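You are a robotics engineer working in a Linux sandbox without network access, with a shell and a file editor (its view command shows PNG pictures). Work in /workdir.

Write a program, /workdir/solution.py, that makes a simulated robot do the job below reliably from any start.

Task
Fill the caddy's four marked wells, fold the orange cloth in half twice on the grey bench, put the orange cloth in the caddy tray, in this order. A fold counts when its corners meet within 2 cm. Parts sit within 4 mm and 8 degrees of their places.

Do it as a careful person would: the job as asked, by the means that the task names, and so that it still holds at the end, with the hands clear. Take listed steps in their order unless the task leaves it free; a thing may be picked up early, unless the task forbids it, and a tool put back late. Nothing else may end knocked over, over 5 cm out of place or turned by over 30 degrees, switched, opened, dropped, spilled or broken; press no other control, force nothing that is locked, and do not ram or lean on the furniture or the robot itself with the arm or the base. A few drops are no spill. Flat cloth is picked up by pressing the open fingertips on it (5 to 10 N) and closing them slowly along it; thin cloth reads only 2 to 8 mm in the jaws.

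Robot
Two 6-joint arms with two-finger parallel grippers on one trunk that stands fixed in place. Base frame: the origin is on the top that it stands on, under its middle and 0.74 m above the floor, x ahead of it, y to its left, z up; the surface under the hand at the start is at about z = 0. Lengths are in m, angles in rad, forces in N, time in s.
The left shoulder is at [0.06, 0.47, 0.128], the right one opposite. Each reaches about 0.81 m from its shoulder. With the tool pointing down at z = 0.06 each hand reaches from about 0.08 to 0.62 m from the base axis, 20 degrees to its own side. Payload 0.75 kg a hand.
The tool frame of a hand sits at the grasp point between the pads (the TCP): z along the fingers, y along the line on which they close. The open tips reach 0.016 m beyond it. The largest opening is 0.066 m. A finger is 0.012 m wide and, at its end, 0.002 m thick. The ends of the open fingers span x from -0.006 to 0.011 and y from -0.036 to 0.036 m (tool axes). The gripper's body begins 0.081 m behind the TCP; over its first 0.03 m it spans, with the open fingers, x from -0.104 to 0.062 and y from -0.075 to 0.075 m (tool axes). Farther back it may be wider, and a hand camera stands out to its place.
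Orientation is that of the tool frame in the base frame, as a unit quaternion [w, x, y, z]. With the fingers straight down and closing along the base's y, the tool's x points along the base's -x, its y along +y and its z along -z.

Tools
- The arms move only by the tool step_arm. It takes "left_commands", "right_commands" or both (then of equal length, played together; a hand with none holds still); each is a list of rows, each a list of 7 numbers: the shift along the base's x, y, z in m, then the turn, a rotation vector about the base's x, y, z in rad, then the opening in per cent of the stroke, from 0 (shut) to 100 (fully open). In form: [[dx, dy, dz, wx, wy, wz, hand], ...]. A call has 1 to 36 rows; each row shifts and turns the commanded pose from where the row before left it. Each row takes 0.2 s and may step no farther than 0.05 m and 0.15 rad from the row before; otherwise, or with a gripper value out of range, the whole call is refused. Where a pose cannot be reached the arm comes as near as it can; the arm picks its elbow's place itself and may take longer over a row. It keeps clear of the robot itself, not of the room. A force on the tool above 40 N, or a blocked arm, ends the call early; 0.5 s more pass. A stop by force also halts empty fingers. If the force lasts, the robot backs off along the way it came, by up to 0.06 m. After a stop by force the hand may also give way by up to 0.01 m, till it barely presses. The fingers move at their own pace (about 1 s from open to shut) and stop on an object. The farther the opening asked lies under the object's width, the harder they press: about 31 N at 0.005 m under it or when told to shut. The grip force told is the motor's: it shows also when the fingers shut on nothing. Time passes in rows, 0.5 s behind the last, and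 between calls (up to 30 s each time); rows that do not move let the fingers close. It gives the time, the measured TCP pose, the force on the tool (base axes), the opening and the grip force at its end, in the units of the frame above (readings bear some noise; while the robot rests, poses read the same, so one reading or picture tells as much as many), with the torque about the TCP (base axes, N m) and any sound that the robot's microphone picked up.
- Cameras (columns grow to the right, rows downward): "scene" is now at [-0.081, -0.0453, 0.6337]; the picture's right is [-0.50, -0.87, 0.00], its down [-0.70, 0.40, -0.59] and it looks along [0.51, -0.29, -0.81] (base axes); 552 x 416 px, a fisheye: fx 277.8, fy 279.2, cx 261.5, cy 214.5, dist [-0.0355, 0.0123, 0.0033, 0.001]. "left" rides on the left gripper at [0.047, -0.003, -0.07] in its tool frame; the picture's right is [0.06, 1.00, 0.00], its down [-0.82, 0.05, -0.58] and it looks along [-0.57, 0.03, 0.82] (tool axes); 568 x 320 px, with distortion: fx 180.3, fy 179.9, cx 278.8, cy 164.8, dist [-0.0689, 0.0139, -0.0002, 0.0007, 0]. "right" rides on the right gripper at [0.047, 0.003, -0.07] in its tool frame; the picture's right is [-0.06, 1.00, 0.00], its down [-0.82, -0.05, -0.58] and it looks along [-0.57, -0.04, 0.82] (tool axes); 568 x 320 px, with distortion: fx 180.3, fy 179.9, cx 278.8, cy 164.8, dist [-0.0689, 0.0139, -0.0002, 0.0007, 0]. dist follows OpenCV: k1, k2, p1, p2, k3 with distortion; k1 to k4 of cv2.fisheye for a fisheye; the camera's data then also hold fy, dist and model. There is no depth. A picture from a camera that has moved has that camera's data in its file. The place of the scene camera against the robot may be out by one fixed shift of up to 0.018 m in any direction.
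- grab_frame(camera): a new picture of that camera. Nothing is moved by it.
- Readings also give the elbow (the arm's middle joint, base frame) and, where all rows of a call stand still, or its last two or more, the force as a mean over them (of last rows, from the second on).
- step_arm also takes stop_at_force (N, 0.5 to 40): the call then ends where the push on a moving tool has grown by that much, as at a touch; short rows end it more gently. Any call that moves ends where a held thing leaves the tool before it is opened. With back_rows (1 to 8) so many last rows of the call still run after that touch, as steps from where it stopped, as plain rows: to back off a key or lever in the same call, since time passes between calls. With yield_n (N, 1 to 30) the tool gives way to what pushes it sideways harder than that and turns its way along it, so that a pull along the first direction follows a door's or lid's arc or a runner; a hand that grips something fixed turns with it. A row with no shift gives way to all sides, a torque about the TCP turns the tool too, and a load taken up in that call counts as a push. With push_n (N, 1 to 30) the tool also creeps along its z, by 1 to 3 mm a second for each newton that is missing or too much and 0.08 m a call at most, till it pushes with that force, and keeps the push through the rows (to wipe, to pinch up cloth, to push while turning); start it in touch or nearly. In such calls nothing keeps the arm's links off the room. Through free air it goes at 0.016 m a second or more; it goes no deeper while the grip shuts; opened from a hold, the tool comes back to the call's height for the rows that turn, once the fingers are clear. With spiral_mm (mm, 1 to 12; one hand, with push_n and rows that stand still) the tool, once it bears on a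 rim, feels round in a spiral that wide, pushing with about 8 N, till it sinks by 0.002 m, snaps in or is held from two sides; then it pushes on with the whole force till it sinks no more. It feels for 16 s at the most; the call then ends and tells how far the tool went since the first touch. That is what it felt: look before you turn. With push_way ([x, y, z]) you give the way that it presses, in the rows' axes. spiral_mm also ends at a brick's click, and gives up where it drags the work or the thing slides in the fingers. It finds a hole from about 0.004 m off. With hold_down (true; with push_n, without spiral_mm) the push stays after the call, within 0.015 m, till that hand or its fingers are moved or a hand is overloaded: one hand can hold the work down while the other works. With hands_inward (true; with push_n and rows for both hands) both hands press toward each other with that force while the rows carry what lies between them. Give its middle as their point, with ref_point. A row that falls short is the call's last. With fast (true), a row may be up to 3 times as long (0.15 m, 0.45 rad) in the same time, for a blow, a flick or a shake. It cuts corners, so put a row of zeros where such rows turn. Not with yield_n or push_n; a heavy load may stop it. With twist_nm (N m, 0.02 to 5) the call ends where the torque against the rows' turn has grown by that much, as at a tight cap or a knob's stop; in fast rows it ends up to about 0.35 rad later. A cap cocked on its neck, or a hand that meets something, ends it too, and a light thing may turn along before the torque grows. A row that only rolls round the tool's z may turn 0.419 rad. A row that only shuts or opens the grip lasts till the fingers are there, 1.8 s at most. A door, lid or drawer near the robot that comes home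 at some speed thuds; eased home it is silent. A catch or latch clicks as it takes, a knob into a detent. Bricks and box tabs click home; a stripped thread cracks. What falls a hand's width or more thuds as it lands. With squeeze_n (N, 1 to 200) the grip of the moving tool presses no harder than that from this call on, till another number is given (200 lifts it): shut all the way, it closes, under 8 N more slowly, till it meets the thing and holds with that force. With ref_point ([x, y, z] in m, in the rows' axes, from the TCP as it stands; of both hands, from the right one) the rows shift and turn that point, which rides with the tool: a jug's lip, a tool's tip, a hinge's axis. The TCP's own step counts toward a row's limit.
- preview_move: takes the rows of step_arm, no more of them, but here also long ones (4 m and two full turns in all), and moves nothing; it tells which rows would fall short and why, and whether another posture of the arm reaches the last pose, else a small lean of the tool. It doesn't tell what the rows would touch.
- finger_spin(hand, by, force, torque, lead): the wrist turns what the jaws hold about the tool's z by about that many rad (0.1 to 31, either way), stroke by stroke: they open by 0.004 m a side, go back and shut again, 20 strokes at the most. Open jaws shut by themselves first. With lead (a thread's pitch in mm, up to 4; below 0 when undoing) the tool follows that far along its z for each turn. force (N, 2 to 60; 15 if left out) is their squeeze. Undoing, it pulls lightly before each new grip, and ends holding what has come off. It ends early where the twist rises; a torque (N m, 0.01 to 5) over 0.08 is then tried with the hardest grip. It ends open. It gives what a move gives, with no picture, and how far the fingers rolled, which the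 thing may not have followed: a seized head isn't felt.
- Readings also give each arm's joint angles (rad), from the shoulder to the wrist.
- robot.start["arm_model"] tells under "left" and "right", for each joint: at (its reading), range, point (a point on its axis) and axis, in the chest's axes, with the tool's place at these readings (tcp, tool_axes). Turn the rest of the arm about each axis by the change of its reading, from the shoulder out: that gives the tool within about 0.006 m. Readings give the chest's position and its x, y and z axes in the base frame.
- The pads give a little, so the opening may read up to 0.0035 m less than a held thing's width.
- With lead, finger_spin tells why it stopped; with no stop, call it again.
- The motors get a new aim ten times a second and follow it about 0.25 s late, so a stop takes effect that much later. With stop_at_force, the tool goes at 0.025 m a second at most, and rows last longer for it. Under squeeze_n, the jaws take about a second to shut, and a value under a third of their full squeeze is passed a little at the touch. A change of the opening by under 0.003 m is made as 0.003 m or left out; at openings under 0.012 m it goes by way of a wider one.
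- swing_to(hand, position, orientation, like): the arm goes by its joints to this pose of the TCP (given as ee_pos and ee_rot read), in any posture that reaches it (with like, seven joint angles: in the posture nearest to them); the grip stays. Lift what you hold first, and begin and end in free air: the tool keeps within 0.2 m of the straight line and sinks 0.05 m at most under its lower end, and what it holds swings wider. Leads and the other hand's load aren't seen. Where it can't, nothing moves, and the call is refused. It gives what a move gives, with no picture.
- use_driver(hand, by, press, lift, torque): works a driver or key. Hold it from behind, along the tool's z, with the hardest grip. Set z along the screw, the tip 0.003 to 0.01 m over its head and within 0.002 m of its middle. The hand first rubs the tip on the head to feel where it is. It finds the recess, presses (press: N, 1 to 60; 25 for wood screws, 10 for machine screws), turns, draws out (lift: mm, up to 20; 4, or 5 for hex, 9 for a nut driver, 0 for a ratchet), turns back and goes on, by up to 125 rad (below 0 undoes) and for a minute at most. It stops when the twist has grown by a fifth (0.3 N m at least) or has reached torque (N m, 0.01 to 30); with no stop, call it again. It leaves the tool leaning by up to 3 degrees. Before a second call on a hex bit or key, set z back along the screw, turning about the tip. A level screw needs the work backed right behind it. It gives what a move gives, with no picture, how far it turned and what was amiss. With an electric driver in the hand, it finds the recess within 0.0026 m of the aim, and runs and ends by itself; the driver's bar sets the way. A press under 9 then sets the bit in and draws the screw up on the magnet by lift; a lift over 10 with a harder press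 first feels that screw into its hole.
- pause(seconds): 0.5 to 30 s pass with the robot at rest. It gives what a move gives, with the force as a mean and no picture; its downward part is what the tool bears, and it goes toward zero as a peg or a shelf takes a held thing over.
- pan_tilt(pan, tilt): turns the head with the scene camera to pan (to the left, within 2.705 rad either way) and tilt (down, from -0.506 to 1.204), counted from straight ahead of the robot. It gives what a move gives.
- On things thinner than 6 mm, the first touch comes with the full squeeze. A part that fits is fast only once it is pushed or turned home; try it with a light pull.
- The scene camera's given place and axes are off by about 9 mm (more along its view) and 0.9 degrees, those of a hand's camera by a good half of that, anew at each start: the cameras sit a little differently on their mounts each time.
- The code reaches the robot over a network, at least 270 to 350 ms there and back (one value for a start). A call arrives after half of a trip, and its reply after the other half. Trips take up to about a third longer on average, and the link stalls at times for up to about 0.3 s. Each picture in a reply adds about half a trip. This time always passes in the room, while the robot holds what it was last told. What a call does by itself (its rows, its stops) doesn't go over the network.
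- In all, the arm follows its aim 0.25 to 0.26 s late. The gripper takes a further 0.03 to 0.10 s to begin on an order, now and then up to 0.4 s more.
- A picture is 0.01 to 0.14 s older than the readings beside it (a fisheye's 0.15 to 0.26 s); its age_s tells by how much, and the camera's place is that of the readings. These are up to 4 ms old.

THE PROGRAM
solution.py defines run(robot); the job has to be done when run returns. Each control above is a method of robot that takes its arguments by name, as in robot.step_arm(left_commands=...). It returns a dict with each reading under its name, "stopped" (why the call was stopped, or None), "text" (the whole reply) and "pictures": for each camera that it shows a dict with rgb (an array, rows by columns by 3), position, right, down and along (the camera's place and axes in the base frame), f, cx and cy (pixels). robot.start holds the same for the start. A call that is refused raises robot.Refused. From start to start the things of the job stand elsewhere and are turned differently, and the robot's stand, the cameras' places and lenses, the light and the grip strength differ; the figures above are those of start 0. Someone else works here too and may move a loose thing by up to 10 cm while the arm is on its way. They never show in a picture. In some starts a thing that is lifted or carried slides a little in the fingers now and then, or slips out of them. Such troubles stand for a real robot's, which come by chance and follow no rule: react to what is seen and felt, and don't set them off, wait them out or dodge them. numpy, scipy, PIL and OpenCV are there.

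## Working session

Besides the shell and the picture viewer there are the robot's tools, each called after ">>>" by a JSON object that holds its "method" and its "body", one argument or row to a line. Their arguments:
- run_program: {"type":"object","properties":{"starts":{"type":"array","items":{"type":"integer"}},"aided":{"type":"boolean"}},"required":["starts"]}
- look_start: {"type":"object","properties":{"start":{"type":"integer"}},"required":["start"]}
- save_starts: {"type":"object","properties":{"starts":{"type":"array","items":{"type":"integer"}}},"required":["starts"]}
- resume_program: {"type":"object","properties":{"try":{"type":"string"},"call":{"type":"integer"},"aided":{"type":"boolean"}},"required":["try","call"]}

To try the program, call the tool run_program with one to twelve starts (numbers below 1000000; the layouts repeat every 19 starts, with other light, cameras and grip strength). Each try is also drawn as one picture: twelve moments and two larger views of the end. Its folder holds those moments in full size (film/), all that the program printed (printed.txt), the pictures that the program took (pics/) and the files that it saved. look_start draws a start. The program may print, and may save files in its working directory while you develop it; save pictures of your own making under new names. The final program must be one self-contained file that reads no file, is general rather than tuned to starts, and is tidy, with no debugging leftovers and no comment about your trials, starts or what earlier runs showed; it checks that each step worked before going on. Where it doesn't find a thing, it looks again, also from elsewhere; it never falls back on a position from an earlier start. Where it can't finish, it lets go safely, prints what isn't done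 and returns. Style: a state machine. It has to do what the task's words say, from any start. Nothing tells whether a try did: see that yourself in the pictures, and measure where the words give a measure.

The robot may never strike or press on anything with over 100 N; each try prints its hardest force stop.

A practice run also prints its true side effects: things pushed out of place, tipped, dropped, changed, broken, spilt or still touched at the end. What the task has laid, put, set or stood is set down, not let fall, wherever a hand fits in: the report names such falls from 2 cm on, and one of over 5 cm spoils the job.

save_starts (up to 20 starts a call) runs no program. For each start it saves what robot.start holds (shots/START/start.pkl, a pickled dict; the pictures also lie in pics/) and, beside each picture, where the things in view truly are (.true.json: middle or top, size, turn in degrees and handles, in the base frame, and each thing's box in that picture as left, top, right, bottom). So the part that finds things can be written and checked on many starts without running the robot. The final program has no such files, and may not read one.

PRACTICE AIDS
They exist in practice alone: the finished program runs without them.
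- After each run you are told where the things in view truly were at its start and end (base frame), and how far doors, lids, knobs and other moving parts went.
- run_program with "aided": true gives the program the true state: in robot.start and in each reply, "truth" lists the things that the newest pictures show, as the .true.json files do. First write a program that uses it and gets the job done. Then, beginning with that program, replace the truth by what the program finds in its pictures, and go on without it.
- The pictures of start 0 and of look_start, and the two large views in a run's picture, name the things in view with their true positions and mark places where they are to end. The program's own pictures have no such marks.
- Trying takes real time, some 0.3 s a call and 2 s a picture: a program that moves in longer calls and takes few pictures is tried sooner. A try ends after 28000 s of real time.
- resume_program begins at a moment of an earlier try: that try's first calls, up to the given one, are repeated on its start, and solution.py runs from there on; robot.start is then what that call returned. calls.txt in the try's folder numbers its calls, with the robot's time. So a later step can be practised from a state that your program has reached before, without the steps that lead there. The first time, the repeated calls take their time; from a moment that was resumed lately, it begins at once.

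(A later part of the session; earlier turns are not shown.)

```bash
cd /workdir; cat dev/p5_cloth.py dev/p3_arms.py
```

```text
# ---------------------------------------------------------------- the cloth

SIDE = 0.275                # length of the cloth's edges
INSET = 0.018               # an edge is pinched this far from its end
BITE = 0.035                # the length of cloth that a pinch gathers
JAWS = 0.06                 # the opening at which a pinch begins
FLIP_INSET = 0.04           # the strip's end is pinched this far from its open corners, which then stay free of kinks
PITCH = 0.9                 # how far the fingers point back when they let that end go
VAGUE = 0.05                # a corner with a score this low is no more than a point on an edge

Corner = namedtuple("Corner", "score tip inward")
Edge = namedtuple("Edge", "flaw left right middle span out")      # its corners as one sees them from outside
Pinch = namedtuple("Pinch", "cost corner axes")


def fit_line(points):
    """The middle of the points, their direction from the first to the last, and how far they stray from it."""
    middle = points.mean(0)
    _, spread, axes = np.linalg.svd(points - middle, full_matrices=False)
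    return middle, axes[0] * np.sign(axes[0] @ (points[-1] - points[0])), spread[1] / np.sqrt(len(points))


def crossing(a, along_a, b, along_b):
    return a + along_a * np.cross(b - a, along_b)[2] / (np.cross(along_a, along_b)[2] + 1e-12)


class Outline:
    """The cloth's outline on the bench as one picture shows it, counter-clockwise in even steps."""

    STEP = 0.002

    def __init__(self, view, middle, half, cell):
        self.plan = plan = Plan(middle, half, cell, 0.002)
        orange = np.uint8(plan.lay(view, view.mask("orange", 1.2) & view.free) > 0.5)
        contours = cv2.findContours(orange, cv2.RETR_EXTERNAL, cv2.CHAIN_APPROX_NONE)[0]
        contour = max(contours, key=cv2.contourArea, default=np.zeros((1, 1, 2), np.int32))
        self.area = cv2.contourArea(contour) * cell ** 2
        if self.area < 3e-4:
            raise Setback("the cloth is not in sight")
        points = gaussian_filter1d(plan.place(contour[::-1, 0]), 1.0, axis=0, mode="wrap")
        length = np.r_[0, np.cumsum(np.linalg.norm(np.diff(points, axis=0), axis=1))]
        steps = np.arange(0, length[-1], self.STEP)
        self.points = np.c_[np.interp(steps, length, points[:, 0]), np.interp(steps, length, points[:, 1]), 0 * steps]
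        clear = cv2.erode(np.uint8(view.free), np.ones((7, 7), np.uint8), borderValue=0)
        self.seen = view.holds(clear, view.project(self.points))
        self.seen &= np.abs(self.points - middle)[:, :2].max(1) < half - 3 * cell
        self.middle = level(plan.place(np.argwhere(plan.fill(self.points))[:, ::-1].mean(0)))
        self.view = view  #D

    def arm(self, index, side, length):
        """The outline that leads off a point to one side, as far as it is seen."""
        indices = (index + side * np.arange(2, int(length / self.STEP))) % len(self.points)
        return self.points[indices[np.cumprod(self.seen[indices]) > 0]]

    def corners(self, length=0.045):
        """The outline's tips, in its order; the score is near 1 for a sharp right angle between straight edges."""
        ahead, behind = (unit(np.roll(self.points, shift, axis=0) - self.points) for shift in (-7, 7))
        bend = np.arctan2(np.cross(-behind, ahead)[:, 2], (-behind * ahead).sum(1))
        corners = []
        for index in np.flatnonzero((bend > 0.6) & (bend == maximum_filter1d(bend, 13, mode="wrap")) & self.seen):
            arms = [self.arm(index, side, length) for side in (1, -1)]
            if min(map(len, arms)) < 6:
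                continue
            (a, along_a, stray_a), (b, along_b, stray_b) = map(fit_line, arms)
            tip, angle = crossing(a, along_a, b, along_b), np.arccos(np.clip(along_a @ along_b, -1, 1))
            blunt = np.linalg.norm(tip - self.points[index])
            flaws = np.array([(angle - 1.53) / 0.3, stray_a / 0.002, stray_b / 0.002, blunt / 0.007])
            tip = tip if blunt < 0.006 else self.points[index]
            corners.append(Corner(1 / (1 + flaws @ flaws), tip, unit(along_a + along_b)))
        return corners

    def edge(self, left, right):
        """The outline from one corner to another; the flaw is near 0 for a straight edge between square corners."""
        start, end = (np.linalg.norm(self.points - corner.tip, axis=1).argmin() for corner in (left, right))
        points = np.roll(self.points, -start, axis=0)[:(end - start) % len(self.points) + 1]
        along = unit(right.tip - left.tip)
        out = np.cross(along, UP)
        bow = np.abs((points - left.tip) @ out).max()
        slants = np.arccos(np.clip([along @ left.inward, -along @ right.inward], -1, 1))
        flaw = (bow / 0.015) ** 2 + (((slants - 0.75) / 0.25) ** 2).sum() + 0.3 * (1 / left.score + 1 / right.score - 2)
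        return Edge(flaw, left, right, (left.tip + right.tip) / 2, np.linalg.norm(right.tip - left.tip), out)

    def hems(self, limit=3.5):
        """The edges that seem to be a whole side of the cloth, best first. Ripples shorten an opened cloth's sides."""
        edges = [self.edge(*pair) for pair in permutations(self.corners(), 2)]
        slack = 0.03 if self.area > 0.75 * SIDE ** 2 else 0.018
        edges = [edge._replace(flaw=edge.flaw + max((edge.span - SIDE) / 0.015, (SIDE - edge.span) / slack) ** 2)
                 for edge in edges]
        return sorted((edge for edge in edges if edge.flaw < limit), key=first)

    def stretches(self):
        """The straight parts of the outline that begin at a corner; long ones from good corners first."""
        edges = []
        for corner, side in product(self.corners(), (1, -1)):
            points = self.arm(np.linalg.norm(self.points - corner.tip, axis=1).argmin(), side, 0.25)
            while len(points) * self.STEP > 0.14 and fit_line(points)[2] > 0.004:
                points = points[:-3]
            if len(points) * self.STEP > 0.14:
                along = fit_line(points)[1]
                edge = self.edge(*(corner, Corner(VAGUE, points[-1], unit(side * np.cross(UP, along) - along)))[::side])
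                edges.append(edge._replace(flaw=-corner.score - 3 * edge.span))
        return sorted(edges, key=first)

    def is_folded(self, times):
        """Whether the outline is that of the cloth folded in half once, or twice."""
        spans = np.sort([side.span for side in self.sides()])
        sizes = SIDE / np.array([2, 2, times, times])
        return (len(spans) == 4 and np.abs(spans / sizes - 1).max() < 0.3
                and abs(self.area / (sizes[0] * sizes[3]) - 1.02) < 0.24)

    def sides(self):
        """The edges of the largest figure with four of the corners, or none."""
        figures = combinations(self.corners(), 4)
        best = max(figures, key=lambda c: np.cross(c[2].tip - c[0].tip, c[3].tip - c[1].tip)[2], default=())
        return [self.edge(*pair) for pair in zip(best, best[1:] + best[:1])]


def facing(axes):
    """The way that a hand's camera faces."""
    return unit(np.cross(axes[:, 1], UP))


def sweep_of(plan):
    """The way into the cloth along the line of the jaws."""
    jaws = unit(level(plan.axes[:, 1]))
    return jaws * np.sign(jaws @ plan.corner.inward)


def pinch_at(plan, bite=BITE):
    """The pose with one fingertip on the cloth beside the corner and the other on the bench beyond the edge.

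    A leaning finger stands on one end of its tip."""
    toe = TIP + [np.clip(-0.025 * plan.axes[2, 0], -0.005, 0.005), 0, 0]
    return plan.corner.tip + INSET * facing(plan.axes) + (bite - JAWS / 2) * sweep_of(plan) - plan.axes @ toe, plan.axes


def lean_for(span):
    """How far the hands lean apart so that their bodies keep clear of each other, with the fingertips that near."""
    return np.interp(span, (0.09, 0.15, 0.22), (0.62, 0.42, 0.12))


def room_cost(hand, tcp, axes, obstacles):
    """Lower for more room round the open hand and a more natural posture; infinite where it cannot be done."""
    if not (reachable(hand, tcp, axes, 0.58) and reachable(hand, tcp + 0.03 * UP, axes)):
        return np.inf
    near = np.vstack([obstacles[np.linalg.norm(obstacles[:, :2] - tcp[:2], axis=1) < 0.22], POLE])
    room = clearance(tcp + hand_points(STROKE) @ axes.T, near)
    return 0.3 * spin_of(hand, (tcp, axes)) ** 2 + max(0.0, 0.02 - room) ** 2 / 1e-4 if room > 0.003 else np.inf


def pinches(hand, corner, other, obstacles):
    """The ways to pinch an edge at one end, facing the other, with both fingertips on the bench."""
    plans = []
    for skew, lean in product((0.0, 0.25, -0.25), (0.0, 0.15, -0.15, 0.3, -0.3, 0.45, 0.6)):
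        plan = Pinch(0.0, corner, tool_axes(bearing(other.tip - corner.tip) + skew, lean))
        cost = 16 * skew ** 2 + 3 * (lean - 0.1) ** 2 + room_cost(hand, *pinch_at(plan), obstacles)
        plans.append(plan._replace(cost=cost))
    return plans


def pinch_pair(edge, obstacles):
    """Pinches for both hands at an edge's ends, or None."""
    pairs = [(left.cost + right.cost, left, right) for a, b in ((edge.left, edge.right), (edge.right, edge.left))
             if unit(a.tip - b.tip)[1] > -0.15
             for left, right in product(pinches("left", a, b, obstacles), pinches("right", b, a, obstacles))]
    for cost, *plans in sorted(pairs, key=first):
        if cost < 6 and apart(*map(pinch_at, plans)):
            return dict(zip(HANDS, plans))
    return None


def abreast(middle, along, span):
    """The poses of both hands that hold an edge across a direction, their fingertips that far apart."""
    left, poses = np.cross(UP, along) * np.sign(along[0]), {}
    for hand, outside in zip(HANDS, (left, -left)):
        axes = tool_axes(bearing(-outside), lean_for(span))
        poses[hand] = (middle + span / 2 * outside - axes @ TIP, axes)
    return poses


def flip_pose(point, along, pitch=0.0):
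    """The pose of the hand that takes the strip's end along a direction, its fingers pitched back by so much."""
    axes = turn(pitch * np.cross(UP, along)) @ tool_axes(bearing(along) + np.pi / 2)
    return point - axes @ TIP, axes


def flip_cost(end, along, obstacles):
    """The cost of folding the strip over from the end that has its middle there."""
    grip = end + (FLIP_INSET - SIDE / 4) * np.cross(UP, along)
    return sum(room_cost("left", *flip_pose(grip + distance * along + height * UP, along, pitch), obstacles)
               for distance, height, pitch in ((0.005, 0.0, 0.0), (SIDE + 0.03, 0.035, PITCH)))
# ---------------------------------------------------------------- the robot

class Setback(Exception):
    """A step did not go as planned."""


class Arms:
    """Moves the soft arms to absolute poses, closing the loop on their readings, and takes pictures."""

    def __init__(self, robot):
        self.robot, self.reply = robot, robot.start
        self.pose, self.opening, self.mount, self.offsets = {}, {}, {}, {}
        self.take(robot.start)
        self.aim = dict(self.pose)
        for hand in HANDS:
            tcp, axes = self.pose[hand]
            view = View(robot.start["pictures"][hand])
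            self.opening[hand] = STROKE if self.gap(hand) > 0.05 else 0.0
            self.mount[hand] = ((view.origin - tcp) @ axes, view.axes @ axes)
            self.offsets[hand] = [finger_offset(view, tcp, axes, self.gap(hand))]

    def take(self, reply):
        self.reply = reply
        for hand in HANDS:
            w, x, y, z = reply[hand + "_ee_rot"]
            self.pose[hand] = (np.array(reply[hand + "_ee_pos"], float), Rotation.from_quat([x, y, z, w]).as_matrix())

    def gap(self, hand):
        return self.reply[hand + "_finger_gap"]

    def squeeze(self, hand):
        return self.reply[hand + "_finger_force"]

    def point(self, hand, local):
        tcp, axes = self.pose[hand]
        return tcp + axes @ local

    def play(self, rows, **options):
        """Plays rows of (shift, turn, opening in m); a stop that was not asked for is a setback."""
        for begin in range(0, len(next(iter(rows.values()))), 36):
            commands = {hand + "_commands": [[*map(float, row[:6]), float(np.clip(100 * row[6] / STROKE, 0, 100))]
                                             for row in rows[hand][begin:begin + 36]] for hand in rows}
            self.take(self.robot.step_arm(**commands, **options))
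            if self.reply["stopped"]:
                log("STOP", self.reply["stopped"])  #D
                self.aim.update({hand: self.pose[hand] for hand in rows})
                if "spiral_mm" in options:
                    return
                raise Setback(self.reply["stopped"])

    def move(self, paths, step=0.04, trust=0.5, rest=0, **options):
        """Runs each hand through its list of poses. The share trust of the present lag is taken to last."""
        rows = {hand: [] for hand in paths}
        for hand in paths:
            (aim, axes), (tcp, read) = self.aim[hand], self.pose[hand]
            self.aim[hand] = (aim + trust * (tcp - aim), turn(trust * turn_between(axes, read)) @ axes)
        for goals in zip(*paths.values()):
            goals = [within_reach(hand, *goal) for hand, goal in zip(paths, goals)]
            legs = {hand: np.r_[goal - self.aim[hand][0], turn_between(self.aim[hand][1], axes)]
                    for hand, (goal, axes) in zip(paths, goals)}
            count = 1 + int(max(max(np.linalg.norm(leg[:3]) / step, np.linalg.norm(leg[3:]) / 0.14)
                                for leg in legs.values()))
            for hand, goal in zip(paths, goals):
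                rows[hand] += [np.r_[legs[hand] / count, self.opening[hand]]] * count
                self.aim[hand] = goal
        for hand in paths:
            rows[hand] += [np.r_[np.zeros(6), self.opening[hand]]] * rest
        self.play(rows, **options)
        for hand in paths: log("   move", hand, self.aim[hand][0], "lag", (1000 * (self.pose[hand][0] - self.aim[hand][0])).round(1), np.degrees(turn_between(self.aim[hand][1], self.pose[hand][1])).round(1), "F", self.reply[hand + "_wrist_force"], self.gap(hand), self.squeeze(hand))  #D
        if any(np.linalg.norm(self.aim[hand][0] - self.pose[hand][0]) > 0.05 for hand in paths):
            log(self.reply["text"])  #D
            self.aim.update({hand: self.pose[hand] for hand in paths})
            raise Setback("the arm fell short of its aim")

    def shift(self, shifts, step=0.04, **options):
        """Shifts the command of each hand by so much, whatever its lag."""
        self.move({hand: [(self.aim[hand][0] + by, self.aim[hand][1])] for hand, by in shifts.items()},
                  step=step, trust=0.0, **options)

    def jacobian(self, hand):
        """The shift and turn of the tool (rows) for a turn of each joint (columns)."""
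        (tcp, axes), elbow = self.pose[hand], np.array(self.reply[hand + "_elbow"])
        wrist = tcp - WRIST_TO_TCP * axes[:, 2]
        fore, across = unit(wrist - elbow), way(outward(hand, wrist) + np.pi / 2)
        joints = ((UP, SHOULDER[hand]), (across, SHOULDER[hand]), (across, elbow),
                  (fore, wrist), (unit(np.cross(fore, axes[:, 2])), wrist), (axes[:, 2], wrist))
        return np.array([np.r_[np.cross(axis, tcp - point), axis] for axis, point in joints]).T

    def run_up(self, hand, by):
        """Poses to the command shifted by so much, with each joint arriving the way it turns when the tool sinks."""
        jacobian, (aim, axes) = self.jacobian(hand), self.aim[hand]
        sides = np.sign(np.linalg.lstsq(jacobian, np.r_[-UP, 0, 0, 0], rcond=None)[0] + [0.2, 9, 0, 0.1, 0, 0.1])
        back = -jacobian @ (sides * SLACK)
        return [(aim + by + back[:3], turn(back[3:]) @ axes)] * 2 + [(aim + by, axes)]

    def settle(self, goals, local, tolerance, tries=3, run_up=False):
        """Nudges the hands until the point local (tool axes) of each reads at its goal.

        A run-up takes the play out of the joints, so that the hand can go on straight down from there."""
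        for attempt in range(tries):
            misses = {hand: goal - self.point(hand, local) for hand, goal in goals.items()}
            log("   settle", [(1000 * m).round(1) for m in misses.values()])  #D
            if all(np.linalg.norm(miss / tolerance) < 1 for miss in misses.values()) and (attempt or not run_up):
                return
            misses = {hand: miss * min(1, 0.02 / np.linalg.norm(miss)) for hand, miss in misses.items()}
            if run_up:
                self.move({hand: self.run_up(hand, miss) for hand, miss in misses.items()}, 0.014, 0.0)
            else:
                self.shift(misses, 0.008)

    def grip(self, openings, rows=1):
        """Changes the openings over so many rows."""
        self.work_jaws({hand: np.linspace(self.opening[hand], goal, rows + 1)[1:] for hand, goal in openings.items()})

    def work_jaws(self, ramps, shifts=None, **options):
        """Takes the jaws of each hand through a series of openings, with a shift for each if shifts are given."""
        rows = {hand: np.c_[np.zeros((len(ramp) + 1, 6)), [*ramp, ramp[-1]]] for hand, ramp in ramps.items()}
        for hand in shifts or ():
            rows[hand][:-1, :3] = shifts[hand]
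            self.aim[hand] = (self.aim[hand][0] + np.sum(shifts[hand], 0), self.aim[hand][1])
        self.opening.update({hand: ramp[-1] for hand, ramp in ramps.items()})
        self.play(rows, **options)
        for hand in ramps: log("   grip", hand, self.gap(hand), self.squeeze(hand), self.pose[hand][0], self.reply[hand + "_wrist_force"])  #D

    def touch(self, hands, force):
        """Lets the hands sink until they press down with that force."""
        for _ in range(12):
            before = {hand: self.pose[hand][0][2] for hand in hands}
            self.press({hand: [self.opening[hand]] * 3 for hand in hands}, force)
            if all(before[hand] - self.pose[hand][0][2] < 0.003 for hand in hands):
                return
        raise Setback("the hand found nothing to rest on")

    def press(self, ramps, force, **options):
        """Works the jaws while the hands keep pressing down."""
        try:
            self.work_jaws(ramps, push_n=force, push_way=[0, 0, -1], **options)
        finally:
            for hand in ramps:
                self.aim[hand] = (self.pose[hand][0] - (0 if self.reply["stopped"] else 0.008) * UP, self.aim[hand][1])

    def look(self, camera):
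        """A picture; that of a hand has its mounting error taken out and the fingers marked."""
        view = View(self.robot.grab_frame(camera=camera)["pictures"][camera])
        if camera in HANDS:
            place, facing = self.mount[camera]
            axes = Rotation.from_matrix(view.axes.T @ facing).as_matrix()
            tcp, offsets = view.origin - axes @ place, self.offsets[camera]
            self.pose[camera] = (tcp, axes)
            if len(offsets) < 3 and self.gap(camera) > STROKE - 0.001:
                offsets.append(finger_offset(view, tcp, axes, self.gap(camera)))
                log("offsets", offsets)  #D
            view.origin = view.origin - axes @ max(offsets, key=lambda offset: offset[1])[0]
            view.free = ~finger_cover(view, tcp, axes, self.gap(camera))
        return view

    def head(self, pan, tilt):
        self.take(self.robot.pan_tilt(pan=pan, tilt=tilt))


# ---------------------------------------------------------------- room for the hands

def hand_points(gap):
    """Points on the outside of a gripper with its camera (tool axes)."""
    sections = [(0.016, -0.002, 0.008, 0.002), (0.002, -0.008, 0.013, 0.007), (-0.012, -0.012, 0.016, 0.011),
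                (-0.026, -0.016, 0.019, 0.016), (-0.04, -0.02, 0.023, 0.021), (-0.053, -0.024, 0.03, 0.034),
                (-0.07, -0.024, 0.03, 0.04)]
    fingers = [[x, side * (gap / 2 + y), z] for z, back, front, thick in sections
               for x in (back, front) for y in (0, thick) for side in (-1, 1)]
    body = [[x, y, -0.085] for x in np.linspace(-0.104, 0.062, 8) for y in np.linspace(-0.075, 0.075, 7)
            if x > -0.05 or abs(y) < 0.03]
    camera = [[x, y, z] for x, z in ((0.035, -0.06), (0.05, -0.062), (0.066, -0.08)) for y in (-0.022, 0, 0.022)]
    return np.array(fingers + body + camera)


def clearance(points, obstacles):
    """Least distance of points from the bench's back wall and from obstacles, rows of (x, y, radius, top)."""
    beside = np.linalg.norm(points[:, None, :2] - obstacles[:, :2], axis=2) - obstacles[:, 2]
    above = points[:, 2:] - obstacles[:, 3]
    apart = np.where((beside > 0) & (above > 0), np.hypot(beside, above), np.maximum(beside, above))
    return min(apart.min(), WALL_X - points[:, 0].max())


def apart(left, right, margin=0.025):
    """Whether the two grippers keep clear of each other in these poses."""
    a, b = (tcp + hand_points(STROKE) @ axes.T for tcp, axes in (left, right))
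    return np.linalg.norm(a[:, None] - b, axis=2).min() > margin


def spin_of(hand, pose):
    """How far the hand is turned from having its camera on the shoulder's side."""
    return wrap(bearing(np.cross(pose[1][:, 1], UP)) - outward(hand, pose[0]))


def route(hand, start, goal, points, obstacles, margin=0.025):
    """Poses up, across and down that keep points (tool axes) clear of the obstacles and the wrist within its roll."""
    stops, spins = [start, goal], (spin_of(hand, start), spin_of(hand, goal))
    if abs(spins[0] - spins[1]) > 1.5:
        middle = (start[0] + goal[0]) / 2
        stops.insert(1, (middle, tool_axes(outward(hand, middle) + np.mean(spins), 0.2, outward(hand, middle))))
    sweep = np.vstack([a[0] + t * (b[0] - a[0]) + points @ (turn(t * turn_between(a[1], b[1])) @ a[1]).T
                       for a, b in zip(stops, stops[1:]) for t in np.linspace(0, 1, 14)])
    lift = max(0.0, margin - sweep[:, 2].min())
    for obstacle in obstacles[obstacles[:, 3] < TALL]:
        near = np.linalg.norm(sweep[:, :2] - obstacle[:2], axis=1) < obstacle[2] + margin
        lift = max(lift, obstacle[3] + margin - sweep[near, 2].min(initial=1.0))
    return [(point + lift * UP, axes) for point, axes in stops] + [goal]
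```

```bash
cd /workdir; cat dev/p7_dbg.py; cat tmp/rel.sh tmp/r.sh tmp/q.py dev/x_res.py
```

```text
import time, pickle  #D
np.set_printoptions(precision=4, suppress=True, linewidth=220)  #D
DBG = dict(n=0, file=None, truth=None, count=0)  #D
def log(*a):  #D
    DBG["file"] = DBG["file"] or open("log.txt", "w")  #D
    print(f"#{DBG['n']}", *a, file=DBG["file"], flush=True)  #D
def draw(view, pixels, save=False, colour=(0, 255, 255), k=2):  #D
    if not hasattr(view, "im"): view.im = cv2.resize(np.uint8(np.clip(view.rgb * 170, 0, 255))[..., ::-1].copy(), None, fx=k, fy=k, interpolation=cv2.INTER_CUBIC)  #D
    for p in np.clip(pixels, -999, 999): cv2.circle(view.im, (int((p[0] + .5) * k), int((p[1] + .5) * k)), 1, colour, -1)  #D
    cv2.imwrite(f"d{DBG['n']:04d}.jpg", view.im)  #D
def keep(name, image): cv2.imwrite(f"{name}{DBG['n']:04d}.jpg", image)  #D
class Spy:  #D
    def __init__(s, robot): s.r, s.start, s.Refused, s.f = robot, robot.start, robot.Refused, open("data.pkl", "wb"); DBG["truth"] = robot.start.get("truth"); s.fix()  #D
    def fix(s):  #D
        if "left" not in (s.start.get("pictures") or {}) or "right" not in s.start["pictures"] or "left_ee_pos" not in s.start:  #D
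            s.start = dict(s.pause(seconds=0.5)); s.start["pictures"] = {h: s.grab_frame(camera=h)["pictures"][h] for h in HANDS}  #D
    def __getattr__(s, name):  #D
        def call(**k):  #D
            r = getattr(s.r, name)(**k); DBG["n"] += 1  #D
            if r.get("truth"): DBG["truth"] = r["truth"]  #D
            q = {a: v for a, v in r.items() if a != "pictures"}; q["pictures"] = {c: {a: v for a, v in p.items() if a != "rgb"} for c, p in (r.get("pictures") or {}).items()}  #D
            pickle.dump(dict(n=DBG["n"], name=name, k=k, r=q), s.f); s.f.flush()  #D
            return r  #D
        return call  #D
def truth(name="orange cloth"): return next((t for t in DBG["truth"] or [] if t["name"] == name), None)  #D
def show(outline, corners=(), marks=(), name="c"):  #D
    plan = outline.plan; k = 420 / plan.size; im = cv2.resize(np.uint8(np.clip(plan.lay(outline.view, outline.view.rgb) * 170, 0, 255))[..., ::-1].transpose(1, 0, 2)[::-1, ::-1].copy(), None, fx=k, fy=k, interpolation=cv2.INTER_CUBIC)  #D
    px = lambda p: tuple(int(v) for v in (plan.size - 0.5 - plan.cells(p)[::-1]) * k)  #D
    for i, c in enumerate(corners):  #D
        cv2.line(im, px(c.tip), px(c.tip - 0.015 * c.inward), (255, 0, 0), 1); cv2.putText(im, f"{c.score:.2f}"[1:], px(c.tip - 0.02 * c.inward), 0, 0.4, (255, 0, 0), 1)  #D
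    for m in marks: cv2.circle(im, px(m), 4, (0, 0, 255), 1)  #D
    t = truth()  #D
    if t:  #D
        for i, c in enumerate(t["own_corners"]): cv2.putText(im, str(i), tuple(np.add(px(np.array(c)), (-4, 4))), 0, 0.4, (0, 110, 0), 1)  #D
        log("TRUTH", t["lies_open"], np.array(t["own_corners"]).ravel())  #D
    keep(name, im)  #D
def snap(view, name): keep(name, cv2.cvtColor(np.uint8(np.clip(view.rgb * 170, 0, 255)), cv2.COLOR_RGB2BGR))  #D
def T(tag):  #D
    t = truth()  #D
    if t:  #D
        c = np.array(t["own_corners"]); d = np.linalg.norm(c[:, None] - c, axis=2) * 1000  #D
        log("T", tag, t["lies_open"], t["top_z"], " ".join(str(np.round(1000 * p).astype(int)) for p in c), "meet", sorted(int(d[i, j]) for i in range(4) for j in range(i) if d[i, j] < 70))  #D
def near_truth(p):  #D
    t = truth()  #D
    if t:  #D
        c = np.array(t["own_corners"]) - p; i = np.linalg.norm(c, axis=1).argmin(); return int(i), np.round(1000 * c[i]).astype(int)  #D
#!/bin/bash
cd /workdir; (cat dev/${2:-x_rel.py}; echo "V = $1") > tmp/x_v.py; dev/build.sh tmp/x_v.py; date
#!/bin/bash
cd /workdir; rm -f tmp/a.png; date; d=$(ls -d runs/* | tail -1); echo $d; grep -E " T |touch|closed|PINCH|HOLD|SETB|LOWER|tips|targets|spine|TRAY|TURN|cost" $d/log.txt | sed 's/np.float64//g; s/array//g' | grep -v "T survey" | cut -c1-150; tmp/m.sh "$(basename $d)" ${1:-w} 3 1 >/dev/null
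import sys,re,glob
pre=sys.argv[1]; starts=sys.argv[2:] or sorted(int(d.split('start')[-1]) for d in glob.glob(f'/workdir/runs/{pre}_start*'))
for s in starts:
    out=[]
    for l in open(f'/workdir/runs/{pre}_start{s}/log.txt'):
        l=re.sub(r'np\.float64|array','',l.strip()); l=re.sub(r'\s+',' ',l); n,_,r=l.partition(' ')
        if r.startswith('AREA'): out.append(f'{n} A{r.split()[1]}')
        elif r.startswith('DRAG'): out.append('drag'+('F' if '[0.62' in r[-25:] else 'N'))
        elif r.startswith('SETBACK'): out.append(f'{n}!!'+r[8:58])
        elif r.startswith('PINCH'): out.append(f'{n} PINCH'+r.split()[1])
        elif r.startswith('BARE'): out.append('bare'+r.split()[1][:4])
        elif r.startswith('LOWER'): out.append('low'+r.split()[1]+'/'+','.join(re.findall(r'\(\((\d\.\d+)\)',r)))
        elif r.startswith('TURN'): out.append('turn'+r.split()[1]+r.split()[2][0])
        elif r.startswith('CARRY'): out.append(f'{n} CARRY')
        elif re.match('T (FOLD|END)',r): out.append(f'{n} **'+r.split()[1]+r.split('meet')[1].replace(' ',''))
        elif r.startswith('== STATE spread'): out.append('spread')
        elif r.startswith('T survey') and 'meet []' not in r and len(out)>1 and out[-2][:4]=='turn': out.append(r.split('meet')[1].replace(' ',''))
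    print(f'--{s}:',' '.join(out))
class X(Job):
    def begin(self):
        self.park(); self.arms.head(0.0, 1.0); self.arms.look("scene")
        c, t = np.array(truth("teal caddy")["centre"]), np.array(truth("caddy tray")["top"])
        self.caddy = Caddy(level(c), turn((bearing(c - t) - np.pi / 2) * UP)); self.seated = set(PARTS)
        self.creases = V.get("creases", []); self.tries["cloth"] = V.get("cloth", 7); self.tries["setback"] = V.get("setbacks", 8)
        return self.survey_cloth
def run(robot):
    x = X(Spy(robot)); x.run(x.begin)
```

```bash
cd /workdir; cp -r dev dev_064; cat tmp/ed.py; grep -n "def lift_strip" -A75 dev_039/p9_fold.py | head -120; grep -n "def tool_axes" -A45 dev/p1_base.py
```

```text
class F:
    def __init__(s,n): s.f='/workdir/dev/'+[x for x in __import__('os').listdir('/workdir/dev') if x.startswith(n) and x.endswith('.py')][0]; s.s=open(s.f).read()
    def rep(s,a,b):
        assert s.s.count(a)==1,(a,s.s.count(a)); s.s=s.s.replace(a,b); open(s.f,'w').write(s.s); return s
    def between(s,a,b,new):
        assert s.s.count(a)==1,(a,s.s.count(a)); i=s.s.index(a); j=s.s.index(b,i+1) if b else len(s.s); s.s=s.s[:i]+new+s.s[j:]; open(s.f,'w').write(s.s); return s
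56:def tool_axes(yaw, lean=0.0, toward=None):
57-    """Fingers down, the camera facing along yaw, then the fingers leant toward a bearing."""
58-    toward = yaw if toward is None else toward
59-    return turn(lean * way(toward - np.pi / 2)) @ turn(yaw * UP) @ np.diag([-1.0, 1.0, -1.0])
60-
61-
62-def lean_of(axes):
63-    return np.arccos(min(-axes[2, 2], 1.0))
64-
65-
66-def other_hand(hand):
67-    return HANDS[1 - HANDS.index(hand)]
68-
69-
70-def outward(hand, point):
71-    return bearing(point - SHOULDER[hand])
72-
73-
74-def reachable(hand, point, axes, span=0.585):
75-    """Whether the arm holds this pose elbow-up, clear of its joint limits and of a straight wrist."""
76-    wrist = point - WRIST_TO_TCP * axes[:, 2] - SHOULDER[hand]
77-    reach = np.linalg.norm(wrist)
78-    past_pole = np.clip(-SHOULDER[hand][:2] @ wrist[:2] / (wrist[:2] @ wrist[:2]), 0, 1) * wrist + SHOULDER[hand]
79-    if not 0.17 < reach < span or np.linalg.norm(past_pole[:2]) < 0.11:
80-        return False
81-    slope = np.arctan2(np.hypot(wrist[0], wrist[1]), wrist[2])
82-    fore = slope + np.arccos((FOREARM ** 2 + reach ** 2 - UPPER_ARM ** 2) / (2 * FOREARM * reach))
83-    m = (turn(bearing(wrist) * UP) @ turn([0, fore, 0])).T @ axes
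84-    roll, pitch, spin = np.arctan2(m[1, 2], m[0, 2]), lean_of(-m), np.arctan2(m[2, 1], -m[2, 0])
85-    return abs(bearing(wrist)) < 2.2 and abs(roll) < 1.5 and 0.25 < pitch < 2.1 and abs(spin) < 2.85
86-
87-
88-def within_reach(hand, point, axes, span=0.592):
89-    """The pose, with the fingers leant outward as far as the arm needs to get to the point."""
90-    out = point - SHOULDER[hand]
91-    for _ in range(30):
92-        if np.linalg.norm(out - WRIST_TO_TCP * axes[:, 2]) > span:
93-            axes = turn(0.04 * np.cross(axes[:, 2], unit(out))) @ axes
94-    return point, axes
95-
96-
97-# ---------------------------------------------------------------- pictures
98-
99-# hue range in degrees, least saturation, range of brightness (the bench has 1)
100-COLOURS = {
101-    "teal": (178, 201, 0.25, 0.0, 1.2),
```

```bash
cd /workdir; grep -n "def " dev_039/p9_fold.py; grep -n -i "flip" dev_039/p9_fold.py dev_039/p5_cloth.py | head -30; python tmp/after.py 064 "T FOLD2" 1 w 3 0.8 0 2 3 6 8 9 10 13; ls runs | tail -3
```

```text
23:    def __init__(self, robot):
35:    def see_cloth(self):
52:    def see_corner(self, hand, corner, reach):
63:    def sight(self, plans):
84:    def tilt(self, hand, point, axes):
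91:    def see_targets(self, forward):
106:    def reach_for(self, goals, opening):
115:    def slide(self, paths, force):
125:    def pinch(self, poses, advances):
144:    def pinch_edge(self):
156:    def check_hold(self, hands):
161:    def check_bare(self, hand, plan):
172:    def carry_edge(self, stations, step, **options):
178:    def lay_edge(self, distance, sense):
201:    def survey_cloth(self):
212:    def judge_open(self):
222:    def judge_strip(self):
238:    def judge_square(self):
248:    def drag_cloth(self):
274:    def lift_cloth(self):
288:    def spread_cloth(self):
297:    def lay_half(self):
313:    def flip_strip(self):
329:    def unflip_strip(self):
336:    def close_fold(self):
353:    def course(self):
362:    def press_path(self, hand, spots, outs):
377:    def shove(self, paths, opening, force):
381:    def turn_strip(self):
393:    def turn_square(self):
401:    def carry_cloth(self):
434:    def free_cloth(self):
446:    def run(self, state=None):
460:def run(robot):
dev_039/p9_fold.py:12:FLIP = np.array([(0.15, 0.056), (0.31, 0.088), (0.52, 0.1), (0.76, 0.088), (0.89, 0.06), (0.94, 0.04)])
dev_039/p9_fold.py:228:        log("FLIPCOST", flip_cost(end.middle, along, obstacles), end.middle, along)  #D
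dev_039/p9_fold.py:229:        if along[0] > 0.85 and flip_cost(end.middle, along, obstacles) < 6:
dev_039/p9_fold.py:232:            return self.flip_strip
dev_039/p9_fold.py:234:        costs = np.minimum([flip_cost(goal, AHEAD, obstacles) for goal in goals], 10).reshape(3, -1)
dev_039/p9_fold.py:313:    def flip_strip(self):
dev_039/p9_fold.py:320:        self.way_back = self.unflip_strip
dev_039/p9_fold.py:323:        self.carry_edge(FLIP * [np.linalg.norm(whole_way), 1], 0.02)
dev_039/p9_fold.py:329:    def unflip_strip(self):
dev_039/p9_fold.py:332:        self.carry_edge([station for station in FLIP[::-1] * [0.21, 1] if station[0] < max(come, 0.04)], 0.02)
dev_039/p9_fold.py:365:        for flip, lean in product((np.pi / 2, -np.pi / 2), (0.0, 0.3, -0.3, 0.55, -0.55)):
dev_039/p9_fold.py:368:                axes = tool_axes(bearing(out) + flip, lean)
dev_039/p9_fold.py:406:        cost, flip, lean = min((2 * lean ** 2 + sum(
dev_039/p9_fold.py:407:            room_cost(hand, spot - axes @ TIP, axes, obstacles[obstacles[:, 3] > 0.03]) for spot in (middle, end)), flip, lean)
dev_039/p9_fold.py:408:            for flip, lean in product((np.pi / 2, -np.pi / 2), (0.0, 0.2, -0.2, 0.4, -0.4, 0.6))
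dev_039/p9_fold.py:409:            for axes in [tool_axes(bearing(pull) + flip, lean)])
dev_039/p9_fold.py:410:        log("CARRY", tray, pull, cost, flip, lean)  #D
dev_039/p9_fold.py:411:        axes = tool_axes(bearing(edge.out) + flip, lean)
dev_039/p5_cloth.py:179:def flip_cost(end, along, obstacles):
064_start6
064_start8
064_start9
```

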